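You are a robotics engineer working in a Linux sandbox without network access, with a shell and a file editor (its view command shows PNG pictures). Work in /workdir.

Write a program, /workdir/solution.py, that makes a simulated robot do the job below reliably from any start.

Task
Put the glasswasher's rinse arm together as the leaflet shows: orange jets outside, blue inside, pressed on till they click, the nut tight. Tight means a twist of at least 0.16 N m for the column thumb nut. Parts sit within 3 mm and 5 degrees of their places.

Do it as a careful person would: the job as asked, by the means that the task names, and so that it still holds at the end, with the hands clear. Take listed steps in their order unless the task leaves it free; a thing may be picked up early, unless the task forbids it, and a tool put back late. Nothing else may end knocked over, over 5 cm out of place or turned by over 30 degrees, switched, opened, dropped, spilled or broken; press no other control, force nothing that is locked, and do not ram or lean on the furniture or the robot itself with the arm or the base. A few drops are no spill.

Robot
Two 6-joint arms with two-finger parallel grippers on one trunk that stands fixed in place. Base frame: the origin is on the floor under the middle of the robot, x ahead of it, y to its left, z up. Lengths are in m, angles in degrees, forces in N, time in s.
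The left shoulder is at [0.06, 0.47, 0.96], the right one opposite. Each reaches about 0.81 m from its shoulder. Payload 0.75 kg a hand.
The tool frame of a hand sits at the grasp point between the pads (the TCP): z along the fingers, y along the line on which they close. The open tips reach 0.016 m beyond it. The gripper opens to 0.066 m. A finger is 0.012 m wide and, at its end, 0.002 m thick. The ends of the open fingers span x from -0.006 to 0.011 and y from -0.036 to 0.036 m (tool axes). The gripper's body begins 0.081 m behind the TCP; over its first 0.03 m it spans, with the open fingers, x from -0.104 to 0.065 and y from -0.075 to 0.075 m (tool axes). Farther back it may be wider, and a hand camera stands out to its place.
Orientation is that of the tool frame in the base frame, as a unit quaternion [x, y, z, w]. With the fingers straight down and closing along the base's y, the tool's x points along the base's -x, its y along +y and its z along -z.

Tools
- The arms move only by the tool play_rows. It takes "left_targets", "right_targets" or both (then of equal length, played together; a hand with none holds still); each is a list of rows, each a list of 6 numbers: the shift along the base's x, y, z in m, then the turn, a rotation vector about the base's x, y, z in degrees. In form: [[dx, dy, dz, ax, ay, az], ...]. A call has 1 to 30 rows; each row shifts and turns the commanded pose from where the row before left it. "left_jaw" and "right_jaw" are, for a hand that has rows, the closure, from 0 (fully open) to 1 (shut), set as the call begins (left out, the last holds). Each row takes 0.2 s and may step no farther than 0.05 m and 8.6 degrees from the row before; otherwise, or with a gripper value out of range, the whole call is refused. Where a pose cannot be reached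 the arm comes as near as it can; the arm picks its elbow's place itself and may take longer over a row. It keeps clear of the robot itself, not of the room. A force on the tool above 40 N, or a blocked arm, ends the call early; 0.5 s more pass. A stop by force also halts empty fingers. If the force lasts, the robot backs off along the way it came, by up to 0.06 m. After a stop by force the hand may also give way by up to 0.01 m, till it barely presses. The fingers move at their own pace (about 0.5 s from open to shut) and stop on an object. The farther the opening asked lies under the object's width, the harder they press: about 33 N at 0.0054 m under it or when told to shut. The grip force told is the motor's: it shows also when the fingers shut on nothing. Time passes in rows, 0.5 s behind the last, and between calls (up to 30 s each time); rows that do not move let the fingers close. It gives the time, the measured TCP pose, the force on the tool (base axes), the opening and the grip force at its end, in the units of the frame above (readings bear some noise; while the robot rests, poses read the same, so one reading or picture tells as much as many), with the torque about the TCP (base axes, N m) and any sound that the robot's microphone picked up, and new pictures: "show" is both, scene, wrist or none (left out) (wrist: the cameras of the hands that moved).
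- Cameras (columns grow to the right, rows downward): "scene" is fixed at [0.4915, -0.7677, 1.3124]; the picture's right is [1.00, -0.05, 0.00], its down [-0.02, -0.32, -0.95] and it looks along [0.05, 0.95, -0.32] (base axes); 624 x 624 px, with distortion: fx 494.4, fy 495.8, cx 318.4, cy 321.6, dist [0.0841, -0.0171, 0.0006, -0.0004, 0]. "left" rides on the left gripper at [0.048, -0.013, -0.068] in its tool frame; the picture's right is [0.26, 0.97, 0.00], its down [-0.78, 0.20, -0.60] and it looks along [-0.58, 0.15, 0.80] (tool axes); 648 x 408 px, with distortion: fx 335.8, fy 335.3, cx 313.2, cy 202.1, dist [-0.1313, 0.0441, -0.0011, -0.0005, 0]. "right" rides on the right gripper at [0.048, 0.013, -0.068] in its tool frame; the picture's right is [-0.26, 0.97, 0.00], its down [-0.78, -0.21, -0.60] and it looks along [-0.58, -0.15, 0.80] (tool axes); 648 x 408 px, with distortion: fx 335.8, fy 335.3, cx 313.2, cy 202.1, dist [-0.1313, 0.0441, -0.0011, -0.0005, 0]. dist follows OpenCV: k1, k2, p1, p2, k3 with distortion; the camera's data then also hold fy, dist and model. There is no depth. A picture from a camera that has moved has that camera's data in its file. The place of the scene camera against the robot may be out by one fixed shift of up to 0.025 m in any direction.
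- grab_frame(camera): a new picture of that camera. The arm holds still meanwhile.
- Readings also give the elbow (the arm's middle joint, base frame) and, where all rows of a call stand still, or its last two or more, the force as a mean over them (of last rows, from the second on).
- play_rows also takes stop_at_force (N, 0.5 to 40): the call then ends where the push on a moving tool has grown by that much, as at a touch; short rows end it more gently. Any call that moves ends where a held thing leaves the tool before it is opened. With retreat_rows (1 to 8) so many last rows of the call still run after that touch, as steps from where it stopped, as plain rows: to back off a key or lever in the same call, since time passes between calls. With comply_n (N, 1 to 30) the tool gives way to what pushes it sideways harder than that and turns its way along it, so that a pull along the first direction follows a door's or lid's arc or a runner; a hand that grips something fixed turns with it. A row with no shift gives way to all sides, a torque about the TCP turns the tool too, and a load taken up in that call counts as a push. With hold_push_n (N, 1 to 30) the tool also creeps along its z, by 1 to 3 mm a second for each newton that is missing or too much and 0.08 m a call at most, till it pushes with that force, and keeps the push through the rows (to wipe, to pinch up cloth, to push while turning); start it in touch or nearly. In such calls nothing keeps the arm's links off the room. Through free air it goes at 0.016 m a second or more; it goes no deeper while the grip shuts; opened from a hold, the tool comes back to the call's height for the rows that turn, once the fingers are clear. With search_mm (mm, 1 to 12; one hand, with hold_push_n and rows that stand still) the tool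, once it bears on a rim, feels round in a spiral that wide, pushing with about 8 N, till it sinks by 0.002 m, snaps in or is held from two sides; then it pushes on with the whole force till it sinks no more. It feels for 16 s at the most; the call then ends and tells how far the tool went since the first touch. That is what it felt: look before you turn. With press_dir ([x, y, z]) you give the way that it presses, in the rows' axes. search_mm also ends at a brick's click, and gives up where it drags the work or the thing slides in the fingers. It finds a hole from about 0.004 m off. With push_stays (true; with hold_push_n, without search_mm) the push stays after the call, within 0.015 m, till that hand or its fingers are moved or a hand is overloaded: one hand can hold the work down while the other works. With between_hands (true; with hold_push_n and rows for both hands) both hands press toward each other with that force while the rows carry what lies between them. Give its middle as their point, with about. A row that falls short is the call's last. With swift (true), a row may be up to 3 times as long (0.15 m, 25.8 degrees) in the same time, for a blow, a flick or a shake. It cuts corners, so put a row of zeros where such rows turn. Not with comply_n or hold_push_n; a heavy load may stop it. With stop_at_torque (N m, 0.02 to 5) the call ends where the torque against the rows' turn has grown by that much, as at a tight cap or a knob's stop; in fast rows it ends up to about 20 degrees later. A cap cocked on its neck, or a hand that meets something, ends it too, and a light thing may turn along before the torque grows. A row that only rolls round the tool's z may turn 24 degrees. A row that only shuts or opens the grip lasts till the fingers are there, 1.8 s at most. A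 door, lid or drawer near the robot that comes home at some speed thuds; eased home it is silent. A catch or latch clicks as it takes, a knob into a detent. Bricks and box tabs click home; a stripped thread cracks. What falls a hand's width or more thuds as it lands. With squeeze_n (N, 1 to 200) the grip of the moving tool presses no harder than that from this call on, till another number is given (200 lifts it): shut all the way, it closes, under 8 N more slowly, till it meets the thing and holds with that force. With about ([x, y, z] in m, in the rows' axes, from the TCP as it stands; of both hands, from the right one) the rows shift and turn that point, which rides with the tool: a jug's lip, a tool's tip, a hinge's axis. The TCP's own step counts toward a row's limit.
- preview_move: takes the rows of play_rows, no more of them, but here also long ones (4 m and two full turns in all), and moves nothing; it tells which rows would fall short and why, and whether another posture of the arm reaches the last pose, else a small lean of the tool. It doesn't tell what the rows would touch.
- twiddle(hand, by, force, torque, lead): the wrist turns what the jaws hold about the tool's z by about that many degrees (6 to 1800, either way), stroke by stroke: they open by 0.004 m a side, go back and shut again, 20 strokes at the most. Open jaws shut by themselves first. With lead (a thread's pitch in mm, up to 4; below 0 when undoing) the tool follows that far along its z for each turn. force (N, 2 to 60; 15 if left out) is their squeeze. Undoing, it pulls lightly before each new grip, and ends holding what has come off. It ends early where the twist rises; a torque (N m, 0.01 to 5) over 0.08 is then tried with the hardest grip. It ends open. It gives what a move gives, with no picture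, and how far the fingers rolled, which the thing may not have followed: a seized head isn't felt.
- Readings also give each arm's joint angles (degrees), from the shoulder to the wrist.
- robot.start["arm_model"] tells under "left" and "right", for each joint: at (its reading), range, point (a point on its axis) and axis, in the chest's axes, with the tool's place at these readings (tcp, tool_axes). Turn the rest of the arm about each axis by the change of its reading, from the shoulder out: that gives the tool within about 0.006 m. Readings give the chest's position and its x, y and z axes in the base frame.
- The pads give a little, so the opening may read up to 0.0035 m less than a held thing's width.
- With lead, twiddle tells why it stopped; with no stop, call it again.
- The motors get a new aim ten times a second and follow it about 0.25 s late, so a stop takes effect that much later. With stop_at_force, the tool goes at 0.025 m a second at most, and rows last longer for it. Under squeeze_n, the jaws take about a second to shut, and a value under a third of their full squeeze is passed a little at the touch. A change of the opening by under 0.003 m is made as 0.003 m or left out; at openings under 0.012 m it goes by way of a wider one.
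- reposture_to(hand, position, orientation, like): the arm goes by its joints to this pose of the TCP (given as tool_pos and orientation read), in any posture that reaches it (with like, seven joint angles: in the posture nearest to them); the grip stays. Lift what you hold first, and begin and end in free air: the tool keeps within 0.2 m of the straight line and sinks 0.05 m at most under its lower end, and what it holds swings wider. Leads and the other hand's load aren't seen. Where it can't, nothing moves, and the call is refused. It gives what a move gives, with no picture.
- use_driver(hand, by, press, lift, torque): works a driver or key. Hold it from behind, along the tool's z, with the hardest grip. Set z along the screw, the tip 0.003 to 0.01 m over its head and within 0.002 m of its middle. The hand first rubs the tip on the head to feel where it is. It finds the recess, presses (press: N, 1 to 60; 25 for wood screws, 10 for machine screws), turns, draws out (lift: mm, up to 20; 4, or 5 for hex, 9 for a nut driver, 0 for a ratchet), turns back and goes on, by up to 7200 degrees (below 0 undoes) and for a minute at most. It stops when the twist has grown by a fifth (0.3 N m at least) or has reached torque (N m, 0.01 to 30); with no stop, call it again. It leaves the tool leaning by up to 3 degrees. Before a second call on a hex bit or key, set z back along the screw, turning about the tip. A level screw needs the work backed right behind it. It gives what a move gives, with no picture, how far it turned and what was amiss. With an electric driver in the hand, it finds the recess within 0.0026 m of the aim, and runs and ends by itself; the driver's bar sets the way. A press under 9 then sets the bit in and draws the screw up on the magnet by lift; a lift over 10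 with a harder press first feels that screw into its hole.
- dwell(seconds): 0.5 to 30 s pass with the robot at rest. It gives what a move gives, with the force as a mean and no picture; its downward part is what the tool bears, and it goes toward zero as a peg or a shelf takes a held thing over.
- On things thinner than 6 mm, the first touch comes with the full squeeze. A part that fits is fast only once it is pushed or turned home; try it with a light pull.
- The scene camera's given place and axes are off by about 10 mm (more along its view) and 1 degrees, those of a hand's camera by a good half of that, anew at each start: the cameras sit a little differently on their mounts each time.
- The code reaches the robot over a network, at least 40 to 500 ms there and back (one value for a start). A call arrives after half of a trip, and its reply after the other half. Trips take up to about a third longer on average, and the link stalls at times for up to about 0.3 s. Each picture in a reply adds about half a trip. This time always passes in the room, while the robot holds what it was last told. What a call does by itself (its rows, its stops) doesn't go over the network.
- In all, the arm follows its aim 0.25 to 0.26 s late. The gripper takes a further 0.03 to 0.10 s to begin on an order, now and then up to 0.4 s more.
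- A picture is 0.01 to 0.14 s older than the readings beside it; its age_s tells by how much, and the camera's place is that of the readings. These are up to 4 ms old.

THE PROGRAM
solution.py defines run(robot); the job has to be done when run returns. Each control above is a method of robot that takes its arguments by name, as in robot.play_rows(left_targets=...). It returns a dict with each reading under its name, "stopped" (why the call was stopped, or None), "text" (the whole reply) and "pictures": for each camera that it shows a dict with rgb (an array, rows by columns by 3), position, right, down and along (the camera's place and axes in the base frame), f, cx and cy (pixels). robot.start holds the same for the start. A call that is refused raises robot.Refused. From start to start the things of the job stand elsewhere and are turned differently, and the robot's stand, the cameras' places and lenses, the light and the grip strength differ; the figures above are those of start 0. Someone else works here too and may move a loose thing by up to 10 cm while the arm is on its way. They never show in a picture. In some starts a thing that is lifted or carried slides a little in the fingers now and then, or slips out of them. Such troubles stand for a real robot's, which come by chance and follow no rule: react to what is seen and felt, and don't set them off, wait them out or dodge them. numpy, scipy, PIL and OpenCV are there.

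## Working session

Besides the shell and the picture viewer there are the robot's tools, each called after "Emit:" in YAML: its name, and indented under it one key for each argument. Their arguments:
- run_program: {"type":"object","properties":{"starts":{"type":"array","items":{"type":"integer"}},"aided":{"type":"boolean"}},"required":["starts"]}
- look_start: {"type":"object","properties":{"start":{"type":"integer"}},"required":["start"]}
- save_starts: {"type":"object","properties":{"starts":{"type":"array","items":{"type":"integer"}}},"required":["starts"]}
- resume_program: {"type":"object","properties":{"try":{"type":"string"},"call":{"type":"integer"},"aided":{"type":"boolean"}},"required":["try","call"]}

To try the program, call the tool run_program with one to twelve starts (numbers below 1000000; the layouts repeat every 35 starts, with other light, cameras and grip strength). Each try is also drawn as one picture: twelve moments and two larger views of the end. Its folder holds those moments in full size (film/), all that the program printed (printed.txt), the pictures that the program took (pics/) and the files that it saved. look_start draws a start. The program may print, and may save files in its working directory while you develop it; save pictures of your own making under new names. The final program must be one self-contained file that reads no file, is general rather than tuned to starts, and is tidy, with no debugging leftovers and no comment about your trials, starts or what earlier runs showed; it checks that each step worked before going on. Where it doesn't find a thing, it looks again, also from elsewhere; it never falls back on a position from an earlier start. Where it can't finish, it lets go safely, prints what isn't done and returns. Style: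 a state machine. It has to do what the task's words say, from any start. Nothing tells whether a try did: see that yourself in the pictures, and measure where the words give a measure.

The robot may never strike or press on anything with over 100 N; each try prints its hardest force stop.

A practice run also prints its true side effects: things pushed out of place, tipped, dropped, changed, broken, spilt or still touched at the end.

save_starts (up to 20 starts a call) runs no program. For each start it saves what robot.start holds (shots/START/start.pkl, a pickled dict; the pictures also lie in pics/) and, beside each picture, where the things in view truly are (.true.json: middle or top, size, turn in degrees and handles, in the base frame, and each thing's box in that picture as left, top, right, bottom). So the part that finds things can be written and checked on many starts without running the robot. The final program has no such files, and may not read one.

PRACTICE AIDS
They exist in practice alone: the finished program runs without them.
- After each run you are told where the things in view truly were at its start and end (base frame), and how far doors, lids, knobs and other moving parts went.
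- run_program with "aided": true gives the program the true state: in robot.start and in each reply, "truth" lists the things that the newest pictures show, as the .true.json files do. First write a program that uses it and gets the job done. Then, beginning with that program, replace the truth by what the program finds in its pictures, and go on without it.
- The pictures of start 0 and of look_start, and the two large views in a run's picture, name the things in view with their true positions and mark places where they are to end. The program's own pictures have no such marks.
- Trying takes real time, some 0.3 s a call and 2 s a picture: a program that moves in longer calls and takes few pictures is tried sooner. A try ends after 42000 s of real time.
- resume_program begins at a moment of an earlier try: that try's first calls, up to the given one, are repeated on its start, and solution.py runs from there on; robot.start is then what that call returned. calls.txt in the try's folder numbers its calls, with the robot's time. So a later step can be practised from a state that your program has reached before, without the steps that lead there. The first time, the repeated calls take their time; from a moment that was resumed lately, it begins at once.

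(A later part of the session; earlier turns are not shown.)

```bash
cd /workdir && cat src/60_* src/75_*
```

```text
# ------------------------------------------------------------------ finding things

CELL = 2 * MM
XS, YS = np.arange(0.1, 0.96, CELL), np.arange(-0.6, 0.76, CELL)
BOARD_SIZE = np.array([0.58, 0.255])
BOARD_SHAPE = Shape(Bar([(-290, -127.5), (290, -127.5), (290, 127.5), (-290, 127.5)], -0.5, 0))
PEG = Shape(Turned([(0, 0), (4, 0), (4, 7), (0, 7)]))
PEGS = np.array([[-0.125, -0.068, 0], [0.125, -0.068, 0]])


def cells_of(points):
    """Row and column of the level grid under each point."""
    return (np.clip(np.round((points[..., 0] - XS[0]) / CELL), 0, len(XS) - 1).astype(int),
            np.clip(np.round((points[..., 1] - YS[0]) / CELL), 0, len(YS) - 1).astype(int))


def covered(view, things, margin=2):
    """Mask of the pixels that the fingers or these things (shape, pose) take up."""
    mask = np.zeros_like(view.hidden)
    for shape, pose in things:
        if (pose[:3, 3] - view.eye) @ view.camera[:3, 2] > 0:
            shape.draw(mask, pose, view)
    return view.hidden | cv2.dilate(mask, np.ones((2 * margin + 1,) * 2))


def evidence(views, colours, height, others=(), stride=1):
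    """Per cell of the level grid, the share of the views that show one of these colours there.

    On the finest grid, which is for small parts, only what differs from its surroundings counts.
    """
    xs, ys = XS[::stride], YS[::stride]
    votes, looks = np.zeros((2, len(xs), len(ys)), np.float32)
    for view in views:
        uv, seen = top_down(view, xs, ys, height)
        shown = sample(np.isin(view.colours, colours).astype(np.float32), uv)
        if stride == 1:
            rgb = sample(view.rgb, uv)
            shown *= np.clip(cv2.absdiff(rgb, cv2.medianBlur(rgb, 29)).max(2) / np.float32(25) - 0.6, 0, 1)
        steep = 1 / (1 + ((xs[:, None] - view.eye[0]) ** 2 + (ys - view.eye[1]) ** 2) / (view.eye[2] - height) ** 2)
        weight = steep * (seen & (steep > 0.12) & (sample(covered(view, others), uv) == 0))
        votes += weight * shown
        looks += weight
    return votes / (looks + 0.05)


def standing_out(shown, size, margin, angles=(0.0,), stride=1, count=5):
    """Where a patch of this size (a diameter, or length and width) most stands out: score, place and angle."""
    reach = round((np.max(size) / 2 + margin) * 1.1 / (CELL * stride))
    x, y = np.mgrid[-reach:reach + 1, -reach:reach + 1] * CELL * stride
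    scores = []
    for a in angles:
        along, across = x * math.cos(a) + y * math.sin(a), y * math.cos(a) - x * math.sin(a)
        beyond = np.hypot(x, y) - size / 2 if np.isscalar(size) else \
            np.maximum(np.abs(along) - size[0] / 2, np.abs(across) - size[1] / 2)
        inner, outer = beyond <= 0, (beyond > 0) & (beyond < margin)
        scores.append(cv2.filter2D(shown, -1, (inner / inner.sum() - outer / outer.sum()).astype(np.float32)))
    best = np.max(scores, 0)
    rows, columns = np.nonzero((best == cv2.dilate(best, np.ones((9, 9)))) & (best > 0.1))
    peaks = sorted(zip(best[rows, columns], rows, columns), reverse=True)[:count]
    return [(score, np.array([XS[i * stride], YS[j * stride], BOARD]), angles[np.argmax([s[i, j] for s in scores])])
            for score, i, j in peaks]


def best_views(views, shape, pose, count):
    """The views that show most of a thing, from near."""
    def worth(view):
        uv = view.project(carry(pose, shape.skin[::7]))
        shown = np.mean(view.inside(uv) & (sample(view.hidden, uv) == 0))
        return shown ** 2 / np.linalg.norm(view.eye - pose[:3, 3])
    ranked = sorted(views, key=worth, reverse=True)[:count]
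    return [view for view in ranked if worth(view) > 0.35 * worth(ranked[0]) > 0]


class Board:
    """The green board on the top: the ground that the parts lie on."""

    def __init__(self, pose):
        self.pose = pose

    @classmethod
    def find(cls, views):
        shown = evidence(views, (GREEN,), BOARD, stride=3)
        for score, place, angle in standing_out(shown, BOARD_SIZE, 0.03, np.radians(np.arange(-130, -49, 2.5)), 3, 1):
            if score > 0.5:
                guess = frame(rot_z(angle), place)
                return cls(Fit(BOARD_SHAPE, guess, freedom(0.005, turn=0.03, rise=0), views, reaches=(10, 6, 4)).pose)
        return None

    def beyond(self, points):
        """How far outside the board's edge the points lie; below zero on it."""
        return (np.abs(carry(inverse(self.pose), points)[..., :2]) - BOARD_SIZE / 2).max(-1)

    def rest(self, shape, pose, eye=None):
        """The pose, moved up or down (or along the line of sight) till the shape rests on the board or the top."""
        way = UP if eye is None else (eye - pose[:3, 3]) / max(eye[2] - pose[2, 3], 0.03)
        for _ in range(3):
            skin = carry(pose, shape.skin)
            ground = BOARD - np.clip((self.beyond(skin) + 2 * MM) / (3 * MM), 0, 1) * BOARD_THICKNESS
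            pose = shifted(pose, way * (ground - skin[:, 2]).max())
        return pose


def lying(tilt, toward):
    return rot_z(toward) @ rot_y(tilt)


def tilt_of(pose):
    return angle_between(pose[:3, 2], UP)


def rested_fit(shape, guess, views, board, others):
    """Fits a thing that lies on the ground, preferring to have it flat, unless the pictures show it leaning."""
    free = Fit(shape, guess, freedom(4 * MM, 12 * DEG, 12 * DEG, 3 * MM), views, others, (8, 5, 4, 3))
    if shape in (ARM, COLUMN):
        axes = turn_onto(free.pose[:3, 2], UP) @ free.pose[:3, :3]
    else:
        axes = lying(round(tilt_of(free.pose) / (90 * DEG)) * 90 * DEG, heading(free.pose[:3, 2]))
    guess = board.rest(shape, frame(axes, free.pose[:3, 3]), views[0].eye)
    flat = Fit(shape, guess, freedom(3 * MM, 0, 8 * DEG, 1.5 * MM), views, others, (5, 3, 3))
    guess = board.rest(shape, free.pose, views[0].eye)
    leaning = Fit(shape, guess, freedom(3 * MM, 5 * DEG, 5 * DEG, 2 * MM), views, others, (4, 3, 3))
    at_edge = np.ptp(np.sign(board.beyond(carry(leaning.pose, 1.15 * shape.skin)))) > 0
    leaning.score -= 0.04 if at_edge else 0.15
    return max(flat, leaning, key=lambda fit: fit.score)


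def recognise(shape, place, angle, views, board, others):
    """The best fit of a shape near a place, out of all the ways it may lie."""
    tilts = {ARM: (), COLUMN: (10,), RING: (30, 60, 90), COLLAR: (30, 60, 90)}.get(shape, (30, 60, 90, 120, 150))
    ways = [rot_z(angle)] + [lying(t * DEG, a * DEG) for t in tilts for a in range(0, 360, 30)]
    ways += [lying(math.pi, 0)] if shape in (NUT, JET) else []
    views = best_views(views, shape, frame(ways[0], place), 4)
    if not views:
        return None
    guesses = [slide(shape, board.rest(shape, frame(way, place)), views[:3], 10 * MM, others) for way in ways]
    guesses = [guesses[0]] + sorted(guesses[1:], key=lambda g: -g[1])[:4]
    return max((rested_fit(shape, guess, views, board, others) for guess, _ in guesses), key=lambda fit: fit.score)


# How each kind of part stands out from above: size of its patch, margin round it, height, angles to try, stride.
PATCHES = {COLUMN: (0.124, 0.02, 0.922, (0.0,), 2), ARM: ((0.28, 0.028), 0.014, 0.926, np.radians(range(0, 180, 4)), 2),
           RING: (0.032, 0.012, 0.918, (0.0,), 1), NUT: (0.028, 0.012, 0.918, (0.0,), 1),
           COLLAR: (0.026, 0.012, 0.915, (0.0,), 1), JET: (0.019, 0.012, 0.915, (0.0,), 1)}
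LOOK_ALIKE = {RING: NUT, NUT: RING}
SURE = {COLUMN: 0.5, ARM: 0.55, RING: 0.66, COLLAR: 0.64, JET: 0.62, NUT: 0.62}


def search(shape, colours, views, board, others=(), wanted=1):
    """Fits of the things of this shape and colour that the views show on or near the board, the likeliest first."""
    size, margin, height, angles, stride = PATCHES[shape]
    shown = evidence(views, colours, height, others, stride)
    peaks = [peak for peak in standing_out(shown, size, margin, angles, stride, 30) if board.beyond(peak[1]) < 0.18]
    found = []
    for _, place, angle in sorted(peaks, key=lambda p: max(0, 2 * board.beyond(p[1])) - p[0])[:wanted + 5]:
        fit = recognise(shape, place, angle, views, board, others)
        if fit is None or fit.score < 0.75 * SURE[shape] or any(np.linalg.norm((f.pose - fit.pose)[:3, 3]) < 0.012 for f in found):
            continue
        rival = shape in LOOK_ALIKE and recognise(LOOK_ALIKE[shape], place, angle, views, board, others)
        if not rival or rival.score < fit.score:
            found.append(fit)
        if sum(fit.score > SURE[shape] for fit in found) >= wanted:
            break
    return sorted(found, key=lambda fit: -fit.score)[:wanted]


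def clutter_heights(views, board, things):
    """How high other things may stand round the board: behind it, and wherever the views show no bare top."""
    cells = np.stack([*np.meshgrid(XS, YS, indexing='ij'), np.zeros((len(XS), len(YS)))], -1)
    behind = carry(inverse(board.pose), cells)[..., 1] - BOARD_SIZE[1] / 2
    bare = np.kron(evidence(views, (WOOD, ORANGE, PALE), TABLE, stride=2), np.ones((2, 2)))[:len(XS), :len(YS)]
    taken = (bare < 0.4) & (board.beyond(cells) > 0.012) & (behind > -BOARD_SIZE[1] - 0.06)
    heights = np.minimum(1.3 * CELL * cv2.distanceTransform(taken.astype(np.uint8), cv2.DIST_L2, 3), 0.11)
    heights = np.maximum(heights, np.interp(behind, [0.036, 0.04, 0.08, 0.15, 0.16], [0, 0.065, 0.105, 0.105, 0.25]))
    own = np.zeros(heights.shape, np.float32)
    for shape, pose in things:
        stamp(own, shape.chunks, pose)
        heights[np.linalg.norm((cells - pose[:3, 3])[..., :2], axis=-1) < 0.06] *= 0.3
    return np.where(cv2.dilate(own, np.ones((21, 21))) > 0, TABLE, TABLE + heights).astype(np.float32)


def stamp(heights, chunks, pose):
    """Raises a map of heights to the top of each chunk, over the chunk's outline."""
    for chunk in chunks:
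        points = carry(pose, chunk)
        cells = np.stack(cells_of(points)[::-1], -1).astype(np.int32)
        low, high = cells.min(0), cells.max(0) + 1
        patch = heights[low[1]:high[1], low[0]:high[0]]
        inside = cv2.fillConvexPoly(np.zeros(patch.shape, np.uint8), cv2.convexHull(cells - low), 1)
        np.maximum(patch, inside * points[:, 2].max(), out=patch)


# ------------------------------------------------------------------ the job's parts and their seats

STUD_TOP = COLUMN.high
# How high each part's own origin sits on the column, or a jet's on the arm.
SEAT_HEIGHTS = {RING: 42 * MM, ARM: 47.8 * MM, COLLAR: 79 * MM, NUT: 99.3 * MM, JET: 28.2 * MM}
NUT_TRAVEL, THREAD_PITCH = 7.7 * MM, 1.25 * MM
STROKE = np.radians([-160, 160])


class Part:
    def __init__(self, name, shape, colours, spigots=()):
        self.name, self.shape, self.colours, self.spigots = name, shape, colours, spigots
        self.pose = None
        self.spigot = None
        self.placed = self.mounted = self.tight = self.done = False
        self.setbacks = self.searches = self.moves = self.plans = self.turns = self.screwed = 0


class Scene:
    """What is known of the board, the parts (in the leaflet's order) and the things round them."""

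    def __init__(self, hands, board):
        self.hands, self.board = hands, board
        self.column, self.arm = Part('column', COLUMN, (PALE,)), Part('rinse arm', ARM, (PALE,))
        self.parts = [self.column, Part('white ring', RING, (PALE,)), self.arm,
                      *(Part('blue jet', JET, (BLUE,), SPIGOTS[1:3]) for _ in range(2)),
                      *(Part('orange jet', JET, (ORANGE,), SPIGOTS[::3]) for _ in range(2)),
                      Part('red collar', COLLAR, (RED,)), Part('thumb nut', NUT, (PALE,))]
        self.ground = np.full((len(XS), len(YS)), TABLE, np.float32)
        self.yaw = 0.0

    def lay_ground(self, clutter):
        self.ground = clutter
        stamp(self.ground, BOARD_SHAPE.chunks, self.board.pose)
        for peg in PEGS:
            stamp(self.ground, PEG.chunks, self.board.pose @ frame(None, peg))

    def things(self, *without):
        return [(part.shape, part.pose) for part in self.parts if part.pose is not None and part not in without]

    def obstacles(self, *without, more=()):
        heights = self.ground.copy()
        for shape, pose in [*self.things(*without), *more]:
            stamp(heights, shape.chunks, pose)
        return Obstacles(heights)

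    def stack(self):
        """The column and the parts that are mounted on it."""
        return [self.column] + [part for part in self.parts if part.mounted]

    def jets(self):
        """The mounted jets by colour, the outer ones first."""
        jets = [part for part in self.stack()[::-1] if part.shape is JET]
        return [list(alike) for _, alike in itertools.groupby(jets, key=lambda jet: jet.name)]

    def assembly(self):
        """The stack as one shape, with x along the rinse arm."""
        into = inverse(frame(rot_z(self.yaw), self.column.pose[:3, 3]))
        return Shape(*(Placed(piece, carry(into, part.pose[:3, 3])) for part in self.stack() for piece in part.shape.pieces))

    def seat_of(self, shape, spigot=None, yaw=None):
        """The pose of a part on its seat, with the rinse arm pointing as it does or along a given yaw."""
        offset = [spigot, 0, SEAT_HEIGHTS[ARM] + SEAT_HEIGHTS[JET]] if shape is JET else UP * SEAT_HEIGHTS[shape]
        return frame(rot_z(self.yaw if yaw is None else yaw), self.column.pose[:3, 3]) @ frame(None, offset)

    def mount(self, part, spigot=None):
        """Takes a part as being on its seat."""
        if part is self.arm and part.pose is not None:
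            self.yaw = heading(part.pose[:3, 0])
        part.placed, part.mounted, part.spigot = True, True, spigot
        self.restack()

    def restack(self):
        """Moves the mounted parts along with the column and the rinse arm."""
        for part in self.stack()[1:]:
            run_down = min(NUT_TRAVEL, part.screwed / (2 * math.pi) * THREAD_PITCH)
            part.pose = shifted(self.seat_of(part.shape, part.spigot), -UP * run_down)

    def seats(self, part, yaw=None):
        """Where a part may go now, or would with the rinse arm mounted along a given yaw."""
        if part.shape is JET:
            taken = [other.spigot for other in self.stack() if other is not part]
            return [Seat(self.seat_of(JET, x, yaw), ARM.high - SEAT_HEIGHTS[JET] - JET.low, x)
                    for x in part.spigots if x not in taken]
        return [Seat(self.seat_of(part.shape), STUD_TOP - SEAT_HEIGHTS[part.shape] - part.shape.low)]

    def planner(self, part, yaw=None, roughly=False):
        """The planner for a part as things are; with a yaw, as they will be by its turn if the arm points that way."""
        seats, obstacles = self.seats(part, yaw), self.obstacles(part)
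        if part is self.arm:
            costs = np.zeros(12) if roughly else self.yaw_costs(TURNS[:12])
            seats = [Seat(self.seat_of(ARM, yaw=yaw), seats[0].slide, cost=cost) for yaw, cost in zip(TURNS, costs)]
        elif yaw is not None:
            earlier = [other for other in self.parts[2:self.parts.index(part)] if other.name != part.name]
            jets = sum(self.jets(), [])
            spigots = {jet.spigot for jet in jets}.union(*(other.spigots for other in earlier))
            more = [(ARM, self.seat_of(ARM, yaw=yaw))] + [(JET, self.seat_of(JET, x, yaw)) for x in spigots]
            obstacles = self.obstacles(part, *earlier, *jets, more=more)
        return Planner(self.hands, self.board, obstacles, part.shape, seats)

    def yaw_costs(self, yaws):
        """For a full round of ways that the arm may point, what each adds to the cost of the remaining parts."""
        todo = [part for part in self.parts[3:] if part.pose is not None and not part.mounted]
        jets, bare = [part for part in todo if part.shape is JET], self.obstacles(self.arm, *sum(self.jets(), []))
        holds = GRIPS[JET].holds
        leaning = GRIPS[JET].mountable(holds) & (pitch_of(holds) < -36 * DEG)
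        costs = np.zeros(len(yaws))
        for k, yaw in enumerate(yaws):
            for part in todo:
                planner = self.planner(part, yaw)
                costs[k] += min(planner.pick(part.pose, roughly=True).cost, 150)
                for seat in planner.seats if part in jets else ():
                    single = Planner(self.hands, self.board, planner.obstacles, JET, [seat])
                    costs[k] += min(single.direct[:, leaning].min(), 150) / 2
            if jets:
                pair = plan_pair(self.hands, bare, [self.seat_of(JET, x, yaw) for x in SPIGOTS[::3]])
                costs[k] += sum(choice.cost for choice in pair.values()) if pair else 60
        costs += 0.15 * (np.roll(costs, 1) + np.roll(costs, -1))
        return costs - costs.min()

    def best_turn(self, part, rooms):
        """The angle and the grasp by which to turn the mounted arm so that a part can be taken; None if none helps."""
        angles = TURNS - math.pi
        helps = [np.isfinite(self.planner(part, self.yaw + a).pick(part.pose, True, rooms).cost) for a in angles]
        if not any(helps):
            return None
        costs = self.yaw_costs(self.yaw + angles) + 5 * np.abs(angles) + 30 * (2 - np.roll(helps, 1) - np.roll(helps, -1))
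        bare = self.obstacles(self.arm, *sum(self.jets(), []))
        for k in np.argsort(costs):
            if helps[k] and abs(angles[k]) > DEG:
                choice = plan_turn(self.hands, bare, self.arm.pose, angles[k])
                if np.isfinite(choice.cost):
                    return angles[k], choice
        return None

    def best_stand(self):
        """Where the column should stand: on its whole foot, within reach from above, and near where it is."""
        on_board = self.board.beyond(self.column.pose[:3, 3]) < 0.055
        here = self.column.pose[:3, 3] * [1, 1, 0] + UP * (BOARD if on_board else TABLE)
        shifts = np.array([(x, y, 0) for x in range(-90, 91, 5) for y in range(-90, 91, 5)]) * MM
        places, far = here + shifts, np.linalg.norm(shifts, axis=1)
        overhang = np.clip(self.board.beyond(places) + 0.06 if on_board else 0.066 - self.board.beyond(places), 0, None)
        elbows = np.fmax(*(hand.joints_for(shifted(np.tile(frame(attitude(0)), (len(places), 1, 1)), places + UP * 0.135))
                           [:, 2] for hand in self.hands))
        stretch = np.nan_to_num(np.clip(36 - elbows / DEG, 0, None), nan=100)
        others = self.obstacles(self.column)
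        way = here + np.linspace(0.2, 1, 5)[:, None, None] * shifts
        in_the_way = np.sum([(others.under(way, r) > here[2] + 3 * MM).any(0) for r in (0.06, 0.066, 0.076)], 0)
        costs = 100 * far + 5 * (far > 0) + 900 * overhang + 1.5 * stretch + 5 * in_the_way
        return places[costs.argmin()]
```

```bash
cd /workdir && cat src/70_*
```

```text
# ------------------------------------------------------------------ keeping clear of things

def finger_points(corners):
    """Points on both fingers while they are shut, and the way that each moves as they open."""
    return np.vstack(both_fingers(corners, 0)), np.repeat([-0.5, 0.5], len(corners))


def along_finger(fractions):
    sections = np.vstack([FINGER_TIP + t * (FINGER_KNUCKLE - FINGER_TIP) for t in fractions])
    return np.vstack([sections, (sections[::2] + sections[1::2]) / 2])


def box_points(middle, size, tilt=0):
    """Points over the faces of a box, at most 20 mm apart; its middle and size are in mm, its tilt is about y."""
    grid = np.array(list(itertools.product(*(np.linspace(-1, 1, math.ceil(edge / 20) + 1) for edge in size))))
    return (grid[np.abs(grid).max(1) == 1] * size / 2 @ rot_y(tilt * DEG).T + middle) * MM


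def body_points():
    """The hand behind its fingers: their rail, a housing on one side, the camera on the other, and the wrist."""
    points = np.vstack([box_points((0, 0, -86), (40, 152, 20)), box_points((-87, 0, -114), (48, 46, 30), 25),
                        box_points((-42, 0, -115), (40, 36, 20)), box_points((46, 0, -82), (40, 54, 20)),
                        box_points((0, 0, -170), (60, 60, 100))])
    return points, np.zeros(len(points))


HAND_POINTS = (body_points(), finger_points(along_finger((0, 0.1, 0.2))),
               finger_points(np.vstack([along_finger(np.linspace(0.33, 1, 6)), FINGER_ROOT])))
# Margins are kept beside and below the hand's body, its fingertips and the rest of its fingers. Those below zero
# let the sloping fingers graze what they pass. Spare is how much wider than a part the fingers open.
TRANSIT = np.array([(22, 15), (14, 12), (14, 12)]) * MM
Room = collections.namedtuple('Room', 'spare margins')
ROOMY = Room(16 * MM, np.array([(16, 12), (4, -2), (6, 3)]) * MM)
TIGHT = Room(9 * MM, np.array([(8, 5), (2, -3), (3, 0)]) * MM)
SNUG = Room(6 * MM, np.array([(6, 4), (0, -3), (0, 0)]) * MM)
GRAZING = Room(5 * MM, np.array([(6, 4), (-2, -3), (0, 0)]) * MM)
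WEDGING = Room(5 * MM, np.array([(6, 4), (-6, -4), (-4, 0)]) * MM)
# Pairs of the least room that a grasp must have and the room that it should have, from the usual to the last resort.
ROOMS = [(TIGHT, ROOMY), (GRAZING, SNUG), (WEDGING, GRAZING)]


def arm_chunks(side, q):
    """Convex sets of points that cover a hand and its forearm, with room to spare."""
    tool, joints, _ = chain(side, q)
    box = np.array(list(itertools.product((-1, 1), repeat=3)))
    body, tips, fingers = (carry(tool, points) for points, _ in HAND_POINTS)
    forearm = np.linspace(joints[4], joints[2], 5)
    groups = [(np.vstack([tips, fingers]), 0.02), (body, 0.02)] + [(pair, 0.06) for pair in zip(forearm, forearm[1:])]
    return [(np.array(points)[:, None] + spare * box).reshape(-1, 3) for points, spare in groups]


class Obstacles:
    """A map of how high things stand."""

    def __init__(self, heights):
        self.heights = heights
        self.widened = {}

    def with_arm(self, side, q):
        """The same map with an arm in it."""
        heights = self.heights.copy()
        stamp(heights, arm_chunks(side, q), frame())
        return Obstacles(heights)

    def under(self, points, aside=0.0):
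        """The greatest height within some distance of each point; the least, if that distance is below zero."""
        cells = round(aside / CELL)
        if cells not in self.widened:
            kernel = cv2.getStructuringElement(cv2.MORPH_ELLIPSE, (2 * abs(cells) + 1,) * 2)
            self.widened[cells] = (cv2.erode if cells < 0 else cv2.dilate)(self.heights, kernel)
        return self.widened[cells][cells_of(points)]

    def clear(self, tools, openings, margins, load=None):
        """For each tool pose, whether the hand and its load (points in tool axes) keep these margins."""
        groups = list(zip(HAND_POINTS, margins))
        if load is not None:
            groups.append(((load, np.zeros(len(load))), margins[1]))
        openings = np.broadcast_to(openings, len(tools))
        clear = np.ones(len(tools), bool)
        for (points, spread), (aside, below) in groups:
            local = np.c_[points, np.ones(len(points)), spread].astype(np.float32)
            for batch in np.array_split(np.flatnonzero(clear), clear.sum() // 2000 + 1):
                axes = np.dstack([tools[batch, :3], tools[batch, :3, 1] * openings[batch, None]]).astype(np.float32)
                world = local @ axes.transpose(0, 2, 1)
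                clear[batch] = (world[..., 2] > self.under(world, aside) + below).all(1)
        return clear


def find_route(hand, goal, obstacles, opening, load=None):
    """Corners in joint space of a free way to the goal, rising first and coming down last; None if there is none."""
    def clear(a, b, margins):
        way = np.linspace(a, b, 2 + int(np.abs(b - a).max() / (1.5 * DEG)))
        return obstacles.clear(np.array([hand.pose_at(q) for q in way]), opening, margins, load).all()

    rises = np.radians([0, 3, 6, 10, 15, 22])
    starts, ends = ([a for a in rises if clear(lifted(q, a), lifted(q, a), TRANSIT)] for q in (hand.q, goal))
    for up, down in sorted(itertools.product(starts, ends), key=lambda pair: sum(pair) + max(pair)):
        if clear(lifted(hand.q, up), lifted(goal, down), TRANSIT):
            return [lifted(hand.q, up)] * int(up > 0) + [lifted(goal, down)] + [goal] * int(down > 0)
    return None


# ------------------------------------------------------------------ ways to hold the parts

TURNS = np.radians(np.arange(0, 360, 15))
FLIP = frame(rot_x(math.pi))


def hold_of(pitch, past, x=3.4, height=0.0, twist=0.0):
    """A part's pose in the tool frame. The fingers lean against its axis by pitch and reach past its middle (mm)."""
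    axes = attitude(twist * DEG, pitch * DEG)
    return inverse(frame(axes, UP * height * MM - axes @ [x * MM, 0, FINGER_TIP[0, 2] - past * MM]))


def pitch_of(hold):
    """How far the fingers lean against the axis of the part that they hold."""
    return np.arctan2(-hold[..., 0, 2], -hold[..., 2, 2])


class Grips:
    """The ways to hold one shape: its poses in the tool frame, its width in each, and the turns that leave it alike."""

    def __init__(self, holds, widths, turns, pitches, flips=False, twist=90):
        self.holds = np.array(holds)
        self.widths = np.broadcast_to(np.array(widths) * MM, len(holds))
        self.alike = np.array([frame(rot_z(a)) @ flip for a in turns for flip in [np.eye(4), FLIP][:1 + flips]])
        self.pitches, self.flips, self.twist = np.radians(pitches), flips, twist * DEG

    def tools(self, poses, holds):
        """The tool's pose for each pose of the part, each hold and each turn."""
        return poses[:, None, None] @ self.alike @ np.linalg.inv(holds)[:, None]

    def mountable(self, holds, spare=0.0):
        pitch, twist = pitch_of(holds), np.arcsin(np.clip(np.abs(holds[..., 1, 0]), 0, 1))
        upright = (pitch > self.pitches[0] - spare) & (pitch < self.pitches[1] + spare)
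        return upright & (np.abs(holds[..., 1, 2]) < 0.3) & (twist <= self.twist + spare)


def shallow_hold(pitch, **where):
    """A hold on something flat, which keeps the fingertips above what it lies on."""
    return hold_of(pitch, np.interp(abs(pitch), [0, 30, 45, 60, 90], [3.2, 1.7, 1.7, 3, 5]), **where)


def washer_grips(width):
    return Grips([shallow_hold(p) for p in np.arange(-82.5, 91, 7.5)], width, TURNS, (-31, 38), flips=True)


ALL_PITCHES = np.arange(-172.5, 181, 7.5)
END_TO_END = [frame(rot_x(a * DEG), [3.4 * MM, 0, 11 * MM]) for a in (-90, 90)]
ASTRIDE_BAR = [hold_of(p, 7.7, height=16, twist=t) for p in np.arange(-22.5, 38, 7.5) for t in (-20, 0, 20)]
ABOVE_BAR = [shallow_hold(p, height=22.6, twist=t) for p in range(-45, 46, 15) for t in range(45, 136, 15)]
GRIPS = {
    COLUMN: Grips([hold_of(p, 8, height=52) for p in np.arange(-30, 38, 7.5)], 14.6, TURNS, (-31, 38)),
    RING: washer_grips(34),
    COLLAR: washer_grips(25.8),
    ARM: Grips(ASTRIDE_BAR + ABOVE_BAR, 42, (0, math.pi), (-23, 38), twist=25),
    JET: Grips([hold_of(p, 5.2) for p in ALL_PITCHES] + END_TO_END, [16] * len(ALL_PITCHES) + [20, 20], TURNS, (-53, 23)),
    NUT: Grips([hold_of(p, 5) if p else hold_of(0, 5.7, x=0.4) for p in ALL_PITCHES], 29.6, TURNS, (-1, 1))}


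# ------------------------------------------------------------------ choosing a hand and a grasp

JOINT_SPARE, COMFORT = np.radians([[3, 3, 9, 3, 1.5, 3], [10, 10, 22, 20, 7, 12]])
RESTAGE = 25.0
Choice = collections.namedtuple('Choice', 'cost hand tool opening hold width seat')


def posture_costs(q):
    """Grows as joints come near the ends of their ranges; infinite where no room is left for corrections."""
    room = np.minimum(q - JOINT_MIN, JOINT_MAX - q)
    return np.where((room > JOINT_SPARE).all(-1), 10 * (np.clip(1 - room / COMFORT, 0, 1) ** 2).sum(-1), np.inf)


def travel_costs(hand, q):
    """Grows with the way to go, and near the postures in which something has just gone wrong."""
    costs = np.abs(q - hand.q).max(-1) / (80 * DEG)
    costs += sum(7 * np.exp(-(np.abs(q - other).max(-1) / (25 * DEG)) ** 2) for other in hand.shunned)
    return np.nan_to_num(costs, nan=np.inf, posinf=np.inf)


def hover_over(tools):
    """Where a hand waits above a grasp, with the place in view between its fingers."""
    return shifted(tools, 25 * MM * UP - 28 * MM * tools[..., :3, 2])


def grasp_costs(hand, obstacles, tools, widths, others, slack=0.0, rooms=ROOMS[0]):
    """What each tool pose costs a hand, and how far it may open there.

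    The function others gives further poses that it must be able to take on its way there.
    """
    shape, (least, ample) = tools.shape[:-2], rooms
    tools, widths = tools.reshape(-1, 4, 4), np.broadcast_to(widths, shape).ravel()
    costs, openings = np.full(len(tools), np.inf), widths + least.spare
    live = np.flatnonzero((np.abs(tools[:, 2, 1]) < 0.5) & (tools[:, 2, 2] < -0.49))
    costs[live] = posture_costs(hand.joints_for(tools[live]))
    live = live[np.isfinite(costs[live])]
    for further in others(tools[live]):
        costs[live] = np.maximum(costs[live], posture_costs(hand.joints_for(further)))
    live = live[np.isfinite(costs[live])]
    live = live[obstacles.clear(tools[live], openings[live], least.margins + slack)]
    live = live[np.all([obstacles.clear(way, openings[live], least.margins) for way in others(tools[live])], 0)]
    roomy = obstacles.clear(tools[live], widths[live] + ample.spare, ample.margins + slack)
    openings[live[roomy]] = widths[live[roomy]] + ample.spare
    total = np.full(len(tools), np.inf)
    total[live] = costs[live] + 6 * ~roomy + 6 * (1 + tools[live, 2, 2]) + 25 * np.abs(tools[live, 2, 1])
    return total.reshape(shape), openings.reshape(shape)


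class Seat:
    """Where a part belongs: its pose there, how far it slides down to it, and what it slides onto."""
    GAP = 20 * MM
    SLACK = np.array([(0, 7), (0, -3), (0, -3)]) * MM

    def __init__(self, pose, slide, spigot=None, cost=0.0):
        self.pose, self.slide, self.spigot, self.cost = pose, slide, spigot, cost

    def lookout(self, hand, tools, shape):
        """The tool's pose above the seat and to one side, so that the part doesn't hide what it goes onto."""
        pitch = np.arcsin(-tools[..., 2, 0, None]) / DEG
        ahead, aside = np.interp(pitch, [-52, -30, 0, 15, 38], [35, 22, 24, 14, -3]), 0
        if shape is ARM:
            ahead, aside = -10 - 1.37 * pitch, -55 * np.sign(hand.mount[1, 3])
        offset = aside * tools[..., :3, 1] - ahead * unit(tools[..., :3, 0] * [1, 1, 0])
        return shifted(tools, UP * (self.slide + self.GAP) + offset * MM)


def stage_poses(shape, board, obstacles):
    """Poses in which a part could be laid down on free spots of the board or just in front of it, and their costs."""
    xs, ys = np.linspace(-0.26, 0.26, 14), np.r_[-BOARD_SIZE[1] / 2 - 0.031, np.linspace(-0.102, 0.08, 5)]
    spots = carry(board.pose, [(x, y, 0) for x in xs for y in ys])
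    off_board = board.beyond(spots) > 0
    spots[:, 2] = np.where(off_board, TABLE, BOARD)
    free = obstacles.under(spots, min(shape.radius, 0.02) + 0.012) < spots[:, 2] + 2 * MM
    ways = [(frame(), 0)]
    if shape in (JET, NUT):
        ways += [(frame(lying(math.pi / 2, a)), 20 * (shape is NUT)) for a in TURNS[::1 if shape is JET else 3]]
    if shape in (RING, COLLAR):
        ways += [(frame(lying(40 * DEG, a)), 12) for a in TURNS[::3]]
    if shape is ARM:
        ways = [(frame(rot_z(a)), 10) for a in TURNS[:12]]
    poses = np.array([shifted(way, spots[free][k] - UP * carry(way, shape.skin)[:, 2].min())
                      for way, _ in ways for k in range(free.sum())]).reshape(-1, 4, 4)
    costs = np.concatenate([cost + 4.0 * off_board[free] for _, cost in ways])
    skin = shape.skin[::len(shape.skin) // 60 + 1]
    world = skin @ poses[:, :3, :3].transpose(0, 2, 1) + poses[:, None, :3, 3]
    fits = (world[..., 2] > obstacles.under(world, 0.01) - 2 * MM).all(1)
    return poses[fits], costs[fits]


class Planner:
    """Finds the cheapest way to bring a part to one of its seats: at once, or by laying it down and taking it anew."""

    def __init__(self, hands, board, obstacles, shape, seats):
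        self.hands, self.board, self.obstacles, self.shape, self.seats = hands, board, obstacles, shape, seats
        self.grips = GRIPS[shape]

    def at_rest(self, hand, poses, holds, widths, rooms=ROOMS[0]):
        tools = self.grips.tools(poses, holds)
        costs, openings = grasp_costs(hand, self.obstacles, tools, widths[:, None], lambda t: [hover_over(t)], 0, rooms)
        return tools, costs + 6 * np.abs(holds[:, 1, 2:3]), openings

    def at_seat(self, hand, seat, holds, widths):
        def way_there(tools):
            return [shifted(tools, UP * (seat.slide + 8 * MM)), seat.lookout(hand, tools, self.shape)]

        tools = self.grips.tools(seat.pose[None], holds)[0]
        costs, openings = grasp_costs(hand, self.obstacles, tools, widths[:, None], way_there, seat.SLACK)
        costs += seat.cost + 4 * np.clip(pitch_of(holds) / (45 * DEG) + 0.3, 0, None)[:, None] ** 2
        if self.shape is NUT:
            costs += np.nan_to_num(np.abs(hand.joints_for(tools)[..., 5] - STROKE[0]) / (10 * DEG))
        return tools, costs, openings

    def direct(self):
        """Per hand and hold, what it costs to go straight to the best seat."""
        grips = self.grips
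        can = grips.mountable(grips.holds)
        costs = np.full((len(self.hands), len(can)), np.inf)
        for row, hand in zip(costs, self.hands):
            for seat in self.seats:
                row[can] = np.minimum(row[can], self.at_seat(hand, seat, grips.holds[can], grips.widths[can])[1].min(1))
        return costs

    def staged(self):
        """The stage poses, what the rest of the way costs from each, and the same per hand and hold."""
        poses, extra = stage_poses(self.shape, self.board, self.obstacles)
        extra += 12 * np.linalg.norm(poses[:, :2, 3] - self.seats[0].pose[:2, 3], axis=1)
        grasps = np.full((len(self.hands), len(poses), len(self.grips.holds)), np.inf)
        for (h, hand), first in itertools.product(enumerate(self.hands), range(0, len(poses), 50)):
            batch = slice(first, first + 50)
            grasps[h, batch] = self.at_rest(hand, poses[batch], self.grips.holds, self.grips.widths)[1].min(2)
        onward = self.direct
        for _ in range(3):
            resting = RESTAGE + extra + (grasps + onward[:, None]).min((0, 2))
            onward = np.minimum(self.direct, (grasps + resting[:, None]).min(1, initial=np.inf))
        return poses, resting, onward

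    def best_pick(self, pose, onward, rooms):
        choices, holds, widths = [], self.grips.holds, self.grips.widths
        for hand, rest in zip(self.hands, onward):
            tools, costs, openings = (a[0] for a in self.at_rest(hand, pose[None], holds, widths, rooms))
            costs = costs + rest[:, None] + travel_costs(hand, hand.joints_for(tools))
            best = np.unravel_index(costs.argmin(), costs.shape)
            choices.append(Choice(costs[best], hand, tools[best], openings[best], holds[best[0]], widths[best[0]], None))
        return min(choices, key=lambda choice: choice.cost)

    def pick(self, pose, roughly=False, rooms=ROOMS[0]):
        """The best grasp of the part where it lies. Roughly: taking it that laying it down would always help."""
        hoped = self.best_pick(pose, np.minimum(self.direct, self.direct.min() + RESTAGE + 8), rooms)
        if roughly or not np.isfinite(hoped.cost) or self.best_pick(pose, self.direct, rooms).cost <= hoped.cost:
            return hoped
        return self.best_pick(pose, self.staged[2], rooms)

    def place(self, hand, hold, width, may_mount):
        """The best place to bring the part that a hand holds."""
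        def best_of(tools, costs, openings, seat=None):
            costs = costs + travel_costs(hand, hand.joints_for(tools))
            best = np.unravel_index(costs.argmin(), costs.shape)
            return Choice(costs[best], hand, tools[best], openings[best], hold, width, seat)

        holds, widths = hold[None], np.array([width])
        choices = [best_of(*self.at_seat(hand, seat, holds, widths), seat) for seat in self.seats if may_mount]
        if not any(choice.cost < self.direct.min() + RESTAGE + 10 for choice in choices):
            poses, resting, _ = self.staged
            if len(poses):
                tools, costs, openings = self.at_rest(hand, poses, holds, widths)
                choices.append(best_of(tools, costs + np.minimum(resting, 1000)[:, None, None], openings))
        return min(choices, key=lambda choice: choice.cost, default=None)


def cheapest(hand, obstacles, shape, pose, holds, others, extra=lambda tools: 0):
    """The best grasp, out of some holds, of a part that stays on its stand."""
    grips = GRIPS[shape]
    tools, width = grips.tools(pose[None], holds)[0], grips.widths[0]
    costs, openings = grasp_costs(hand, obstacles, tools, width, others, Seat.SLACK)
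    costs += travel_costs(hand, hand.joints_for(tools)) + extra(tools)
    best = np.unravel_index(costs.argmin(), costs.shape)
    return Choice(costs[best], hand, tools[best], openings[best], holds[best[0]], width, None)


def plan_slide(hands, obstacles, pose, shift):
    """The grasp by which the column is best slid over the board: with one finger behind its shaft."""
    choices = [cheapest(hand, obstacles, COLUMN, pose, GRIPS[COLUMN].holds,
                        lambda tools: [hover_over(tools), shifted(tools, shift), shifted(tools, shift + 0.06 * UP)],
                        lambda tools: 8 * (1 - (tools[..., :3, 1] @ unit(shift)) ** 2)) for hand in hands]
    return min(choices, key=lambda choice: choice.cost)


def swung(tools, pivot, angle):
    """The poses, turned about the upright line through a point."""
    return frame(rot_z(angle), pivot - rot_z(angle) @ pivot) @ tools


def plan_turn(hands, obstacles, pose, angle):
    """The grasp of its hub by which the mounted rinse arm is best turned through an angle."""
    def arc(tools):
        return [swung(tools, pose[:3, 3], share * angle) for share in np.linspace(0, 1, 7)]

    def leaps(hand, tools):
        steps = np.abs(np.diff([hand.joints_for(way) for way in arc(tools)], axis=0)).max((0, -1))
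        return np.where(steps < 50 * DEG, 3 * steps, np.inf)

    holds = np.array([hold for hold in ASTRIDE_BAR if pitch_of(hold) < 25 * DEG])
    choices = [cheapest(hand, obstacles, ARM, pose, holds,
                        lambda tools: [hover_over(tools), *arc(tools), shifted(arc(tools)[-1], 0.045 * UP)],
                        functools.partial(leaps, hand)) for hand in hands]
    return min(choices, key=lambda choice: choice.cost)


def plan_ease(hands, obstacles, shape, seat):
    """The pose in which the fingertips, one on each side of the column, rest on a part that is on its seat."""
    holds = np.array([hold_of(pitch, 0, height=shape.high / MM) for pitch in (-15, 0, 15)])
    choices = [cheapest(hand, obstacles, COLUMN, seat.pose, holds,
                        lambda tools: [shifted(tools, UP * (seat.slide + seat.GAP))]) for hand in hands]
    return min(choices, key=lambda choice: choice.cost)


def plan_press(hands, obstacles, pose):
    """The best grasp of a mounted jet."""
    holds = np.array([hold_of(pitch, 5.2) for pitch in np.arange(-60, 38, 7.5)])
    choices = [cheapest(hand, obstacles, JET, pose, holds, lambda tools: [hover_over(tools)]) for hand in hands]
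    return min(choices, key=lambda choice: choice.cost)


def plan_pair(hands, obstacles, poses):
    """Grasps of two mounted jets at once, by the index of their poses, the one at the longer reach first; or None."""
    reaches = [[np.linalg.norm(pose[:3, 3] - SHOULDERS[hand.side]) for hand in hands] for pose in poses]
    hands = hands if np.trace(reaches) < np.trace(reaches[::-1]) else hands[::-1]
    choices = {}
    for k in sorted((0, 1), key=lambda k: -np.linalg.norm(poses[k][:3, 3] - SHOULDERS[hands[k].side])):
        choice = plan_press([hands[k]], obstacles, poses[k])
        if not np.isfinite(choice.cost):
            return None
        obstacles = obstacles.with_arm(choice.hand.side, choice.hand.joints_for(choice.tool))
        choices[k] = choice
    return choices


def look_pose(hands, obstacles, point, distance, earlier=(), near=None):
    """A hand and its joint readings for a steep, free view of a point, from elsewhere than some earlier eyes."""
    axes = np.array([attitude(yaw, pitch) for yaw in TURNS for pitch in np.radians([-30, -15, 0, 15, 30, 45])])
    options = []
    for hand in hands:
        ray = unit(hand.mount[:3, 2] + UP * np.interp(distance, [0.15, 0.25], [0.9, 0.2]))
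        eyes = point - distance * axes @ ray
        tools = np.array([frame(a, eye - a @ hand.mount[:3, 3]) for a, eye in zip(axes, eyes)])
        q = hand.joints_for(tools)
        sight = point + np.linspace(0.15, 1, 30)[:, None] * (eyes - point)[:, None]
        costs = posture_costs(q) + 15 * (1 + (axes @ ray)[:, 2]) + travel_costs(hand, q)
        costs += 20 * (sight[..., 2] < obstacles.under(sight, 0.012)).any(1)
        costs += np.where(obstacles.clear(tools, FULL_OPENING, TRANSIT), 0, np.inf)
        costs += sum(25 * np.exp(-(np.linalg.norm(eyes - eye, axis=1) / 0.08) ** 2) for eye in earlier)
        if near is not None:
            costs += np.nan_to_num(np.abs(q - near).max(1)) / (40 * DEG)
        options.append((costs.min(), hand, q[costs.argmin()]))
    cost, hand, q = min(options, key=lambda option: option[0])
    return (hand, q) if np.isfinite(cost) else (None, None)
```

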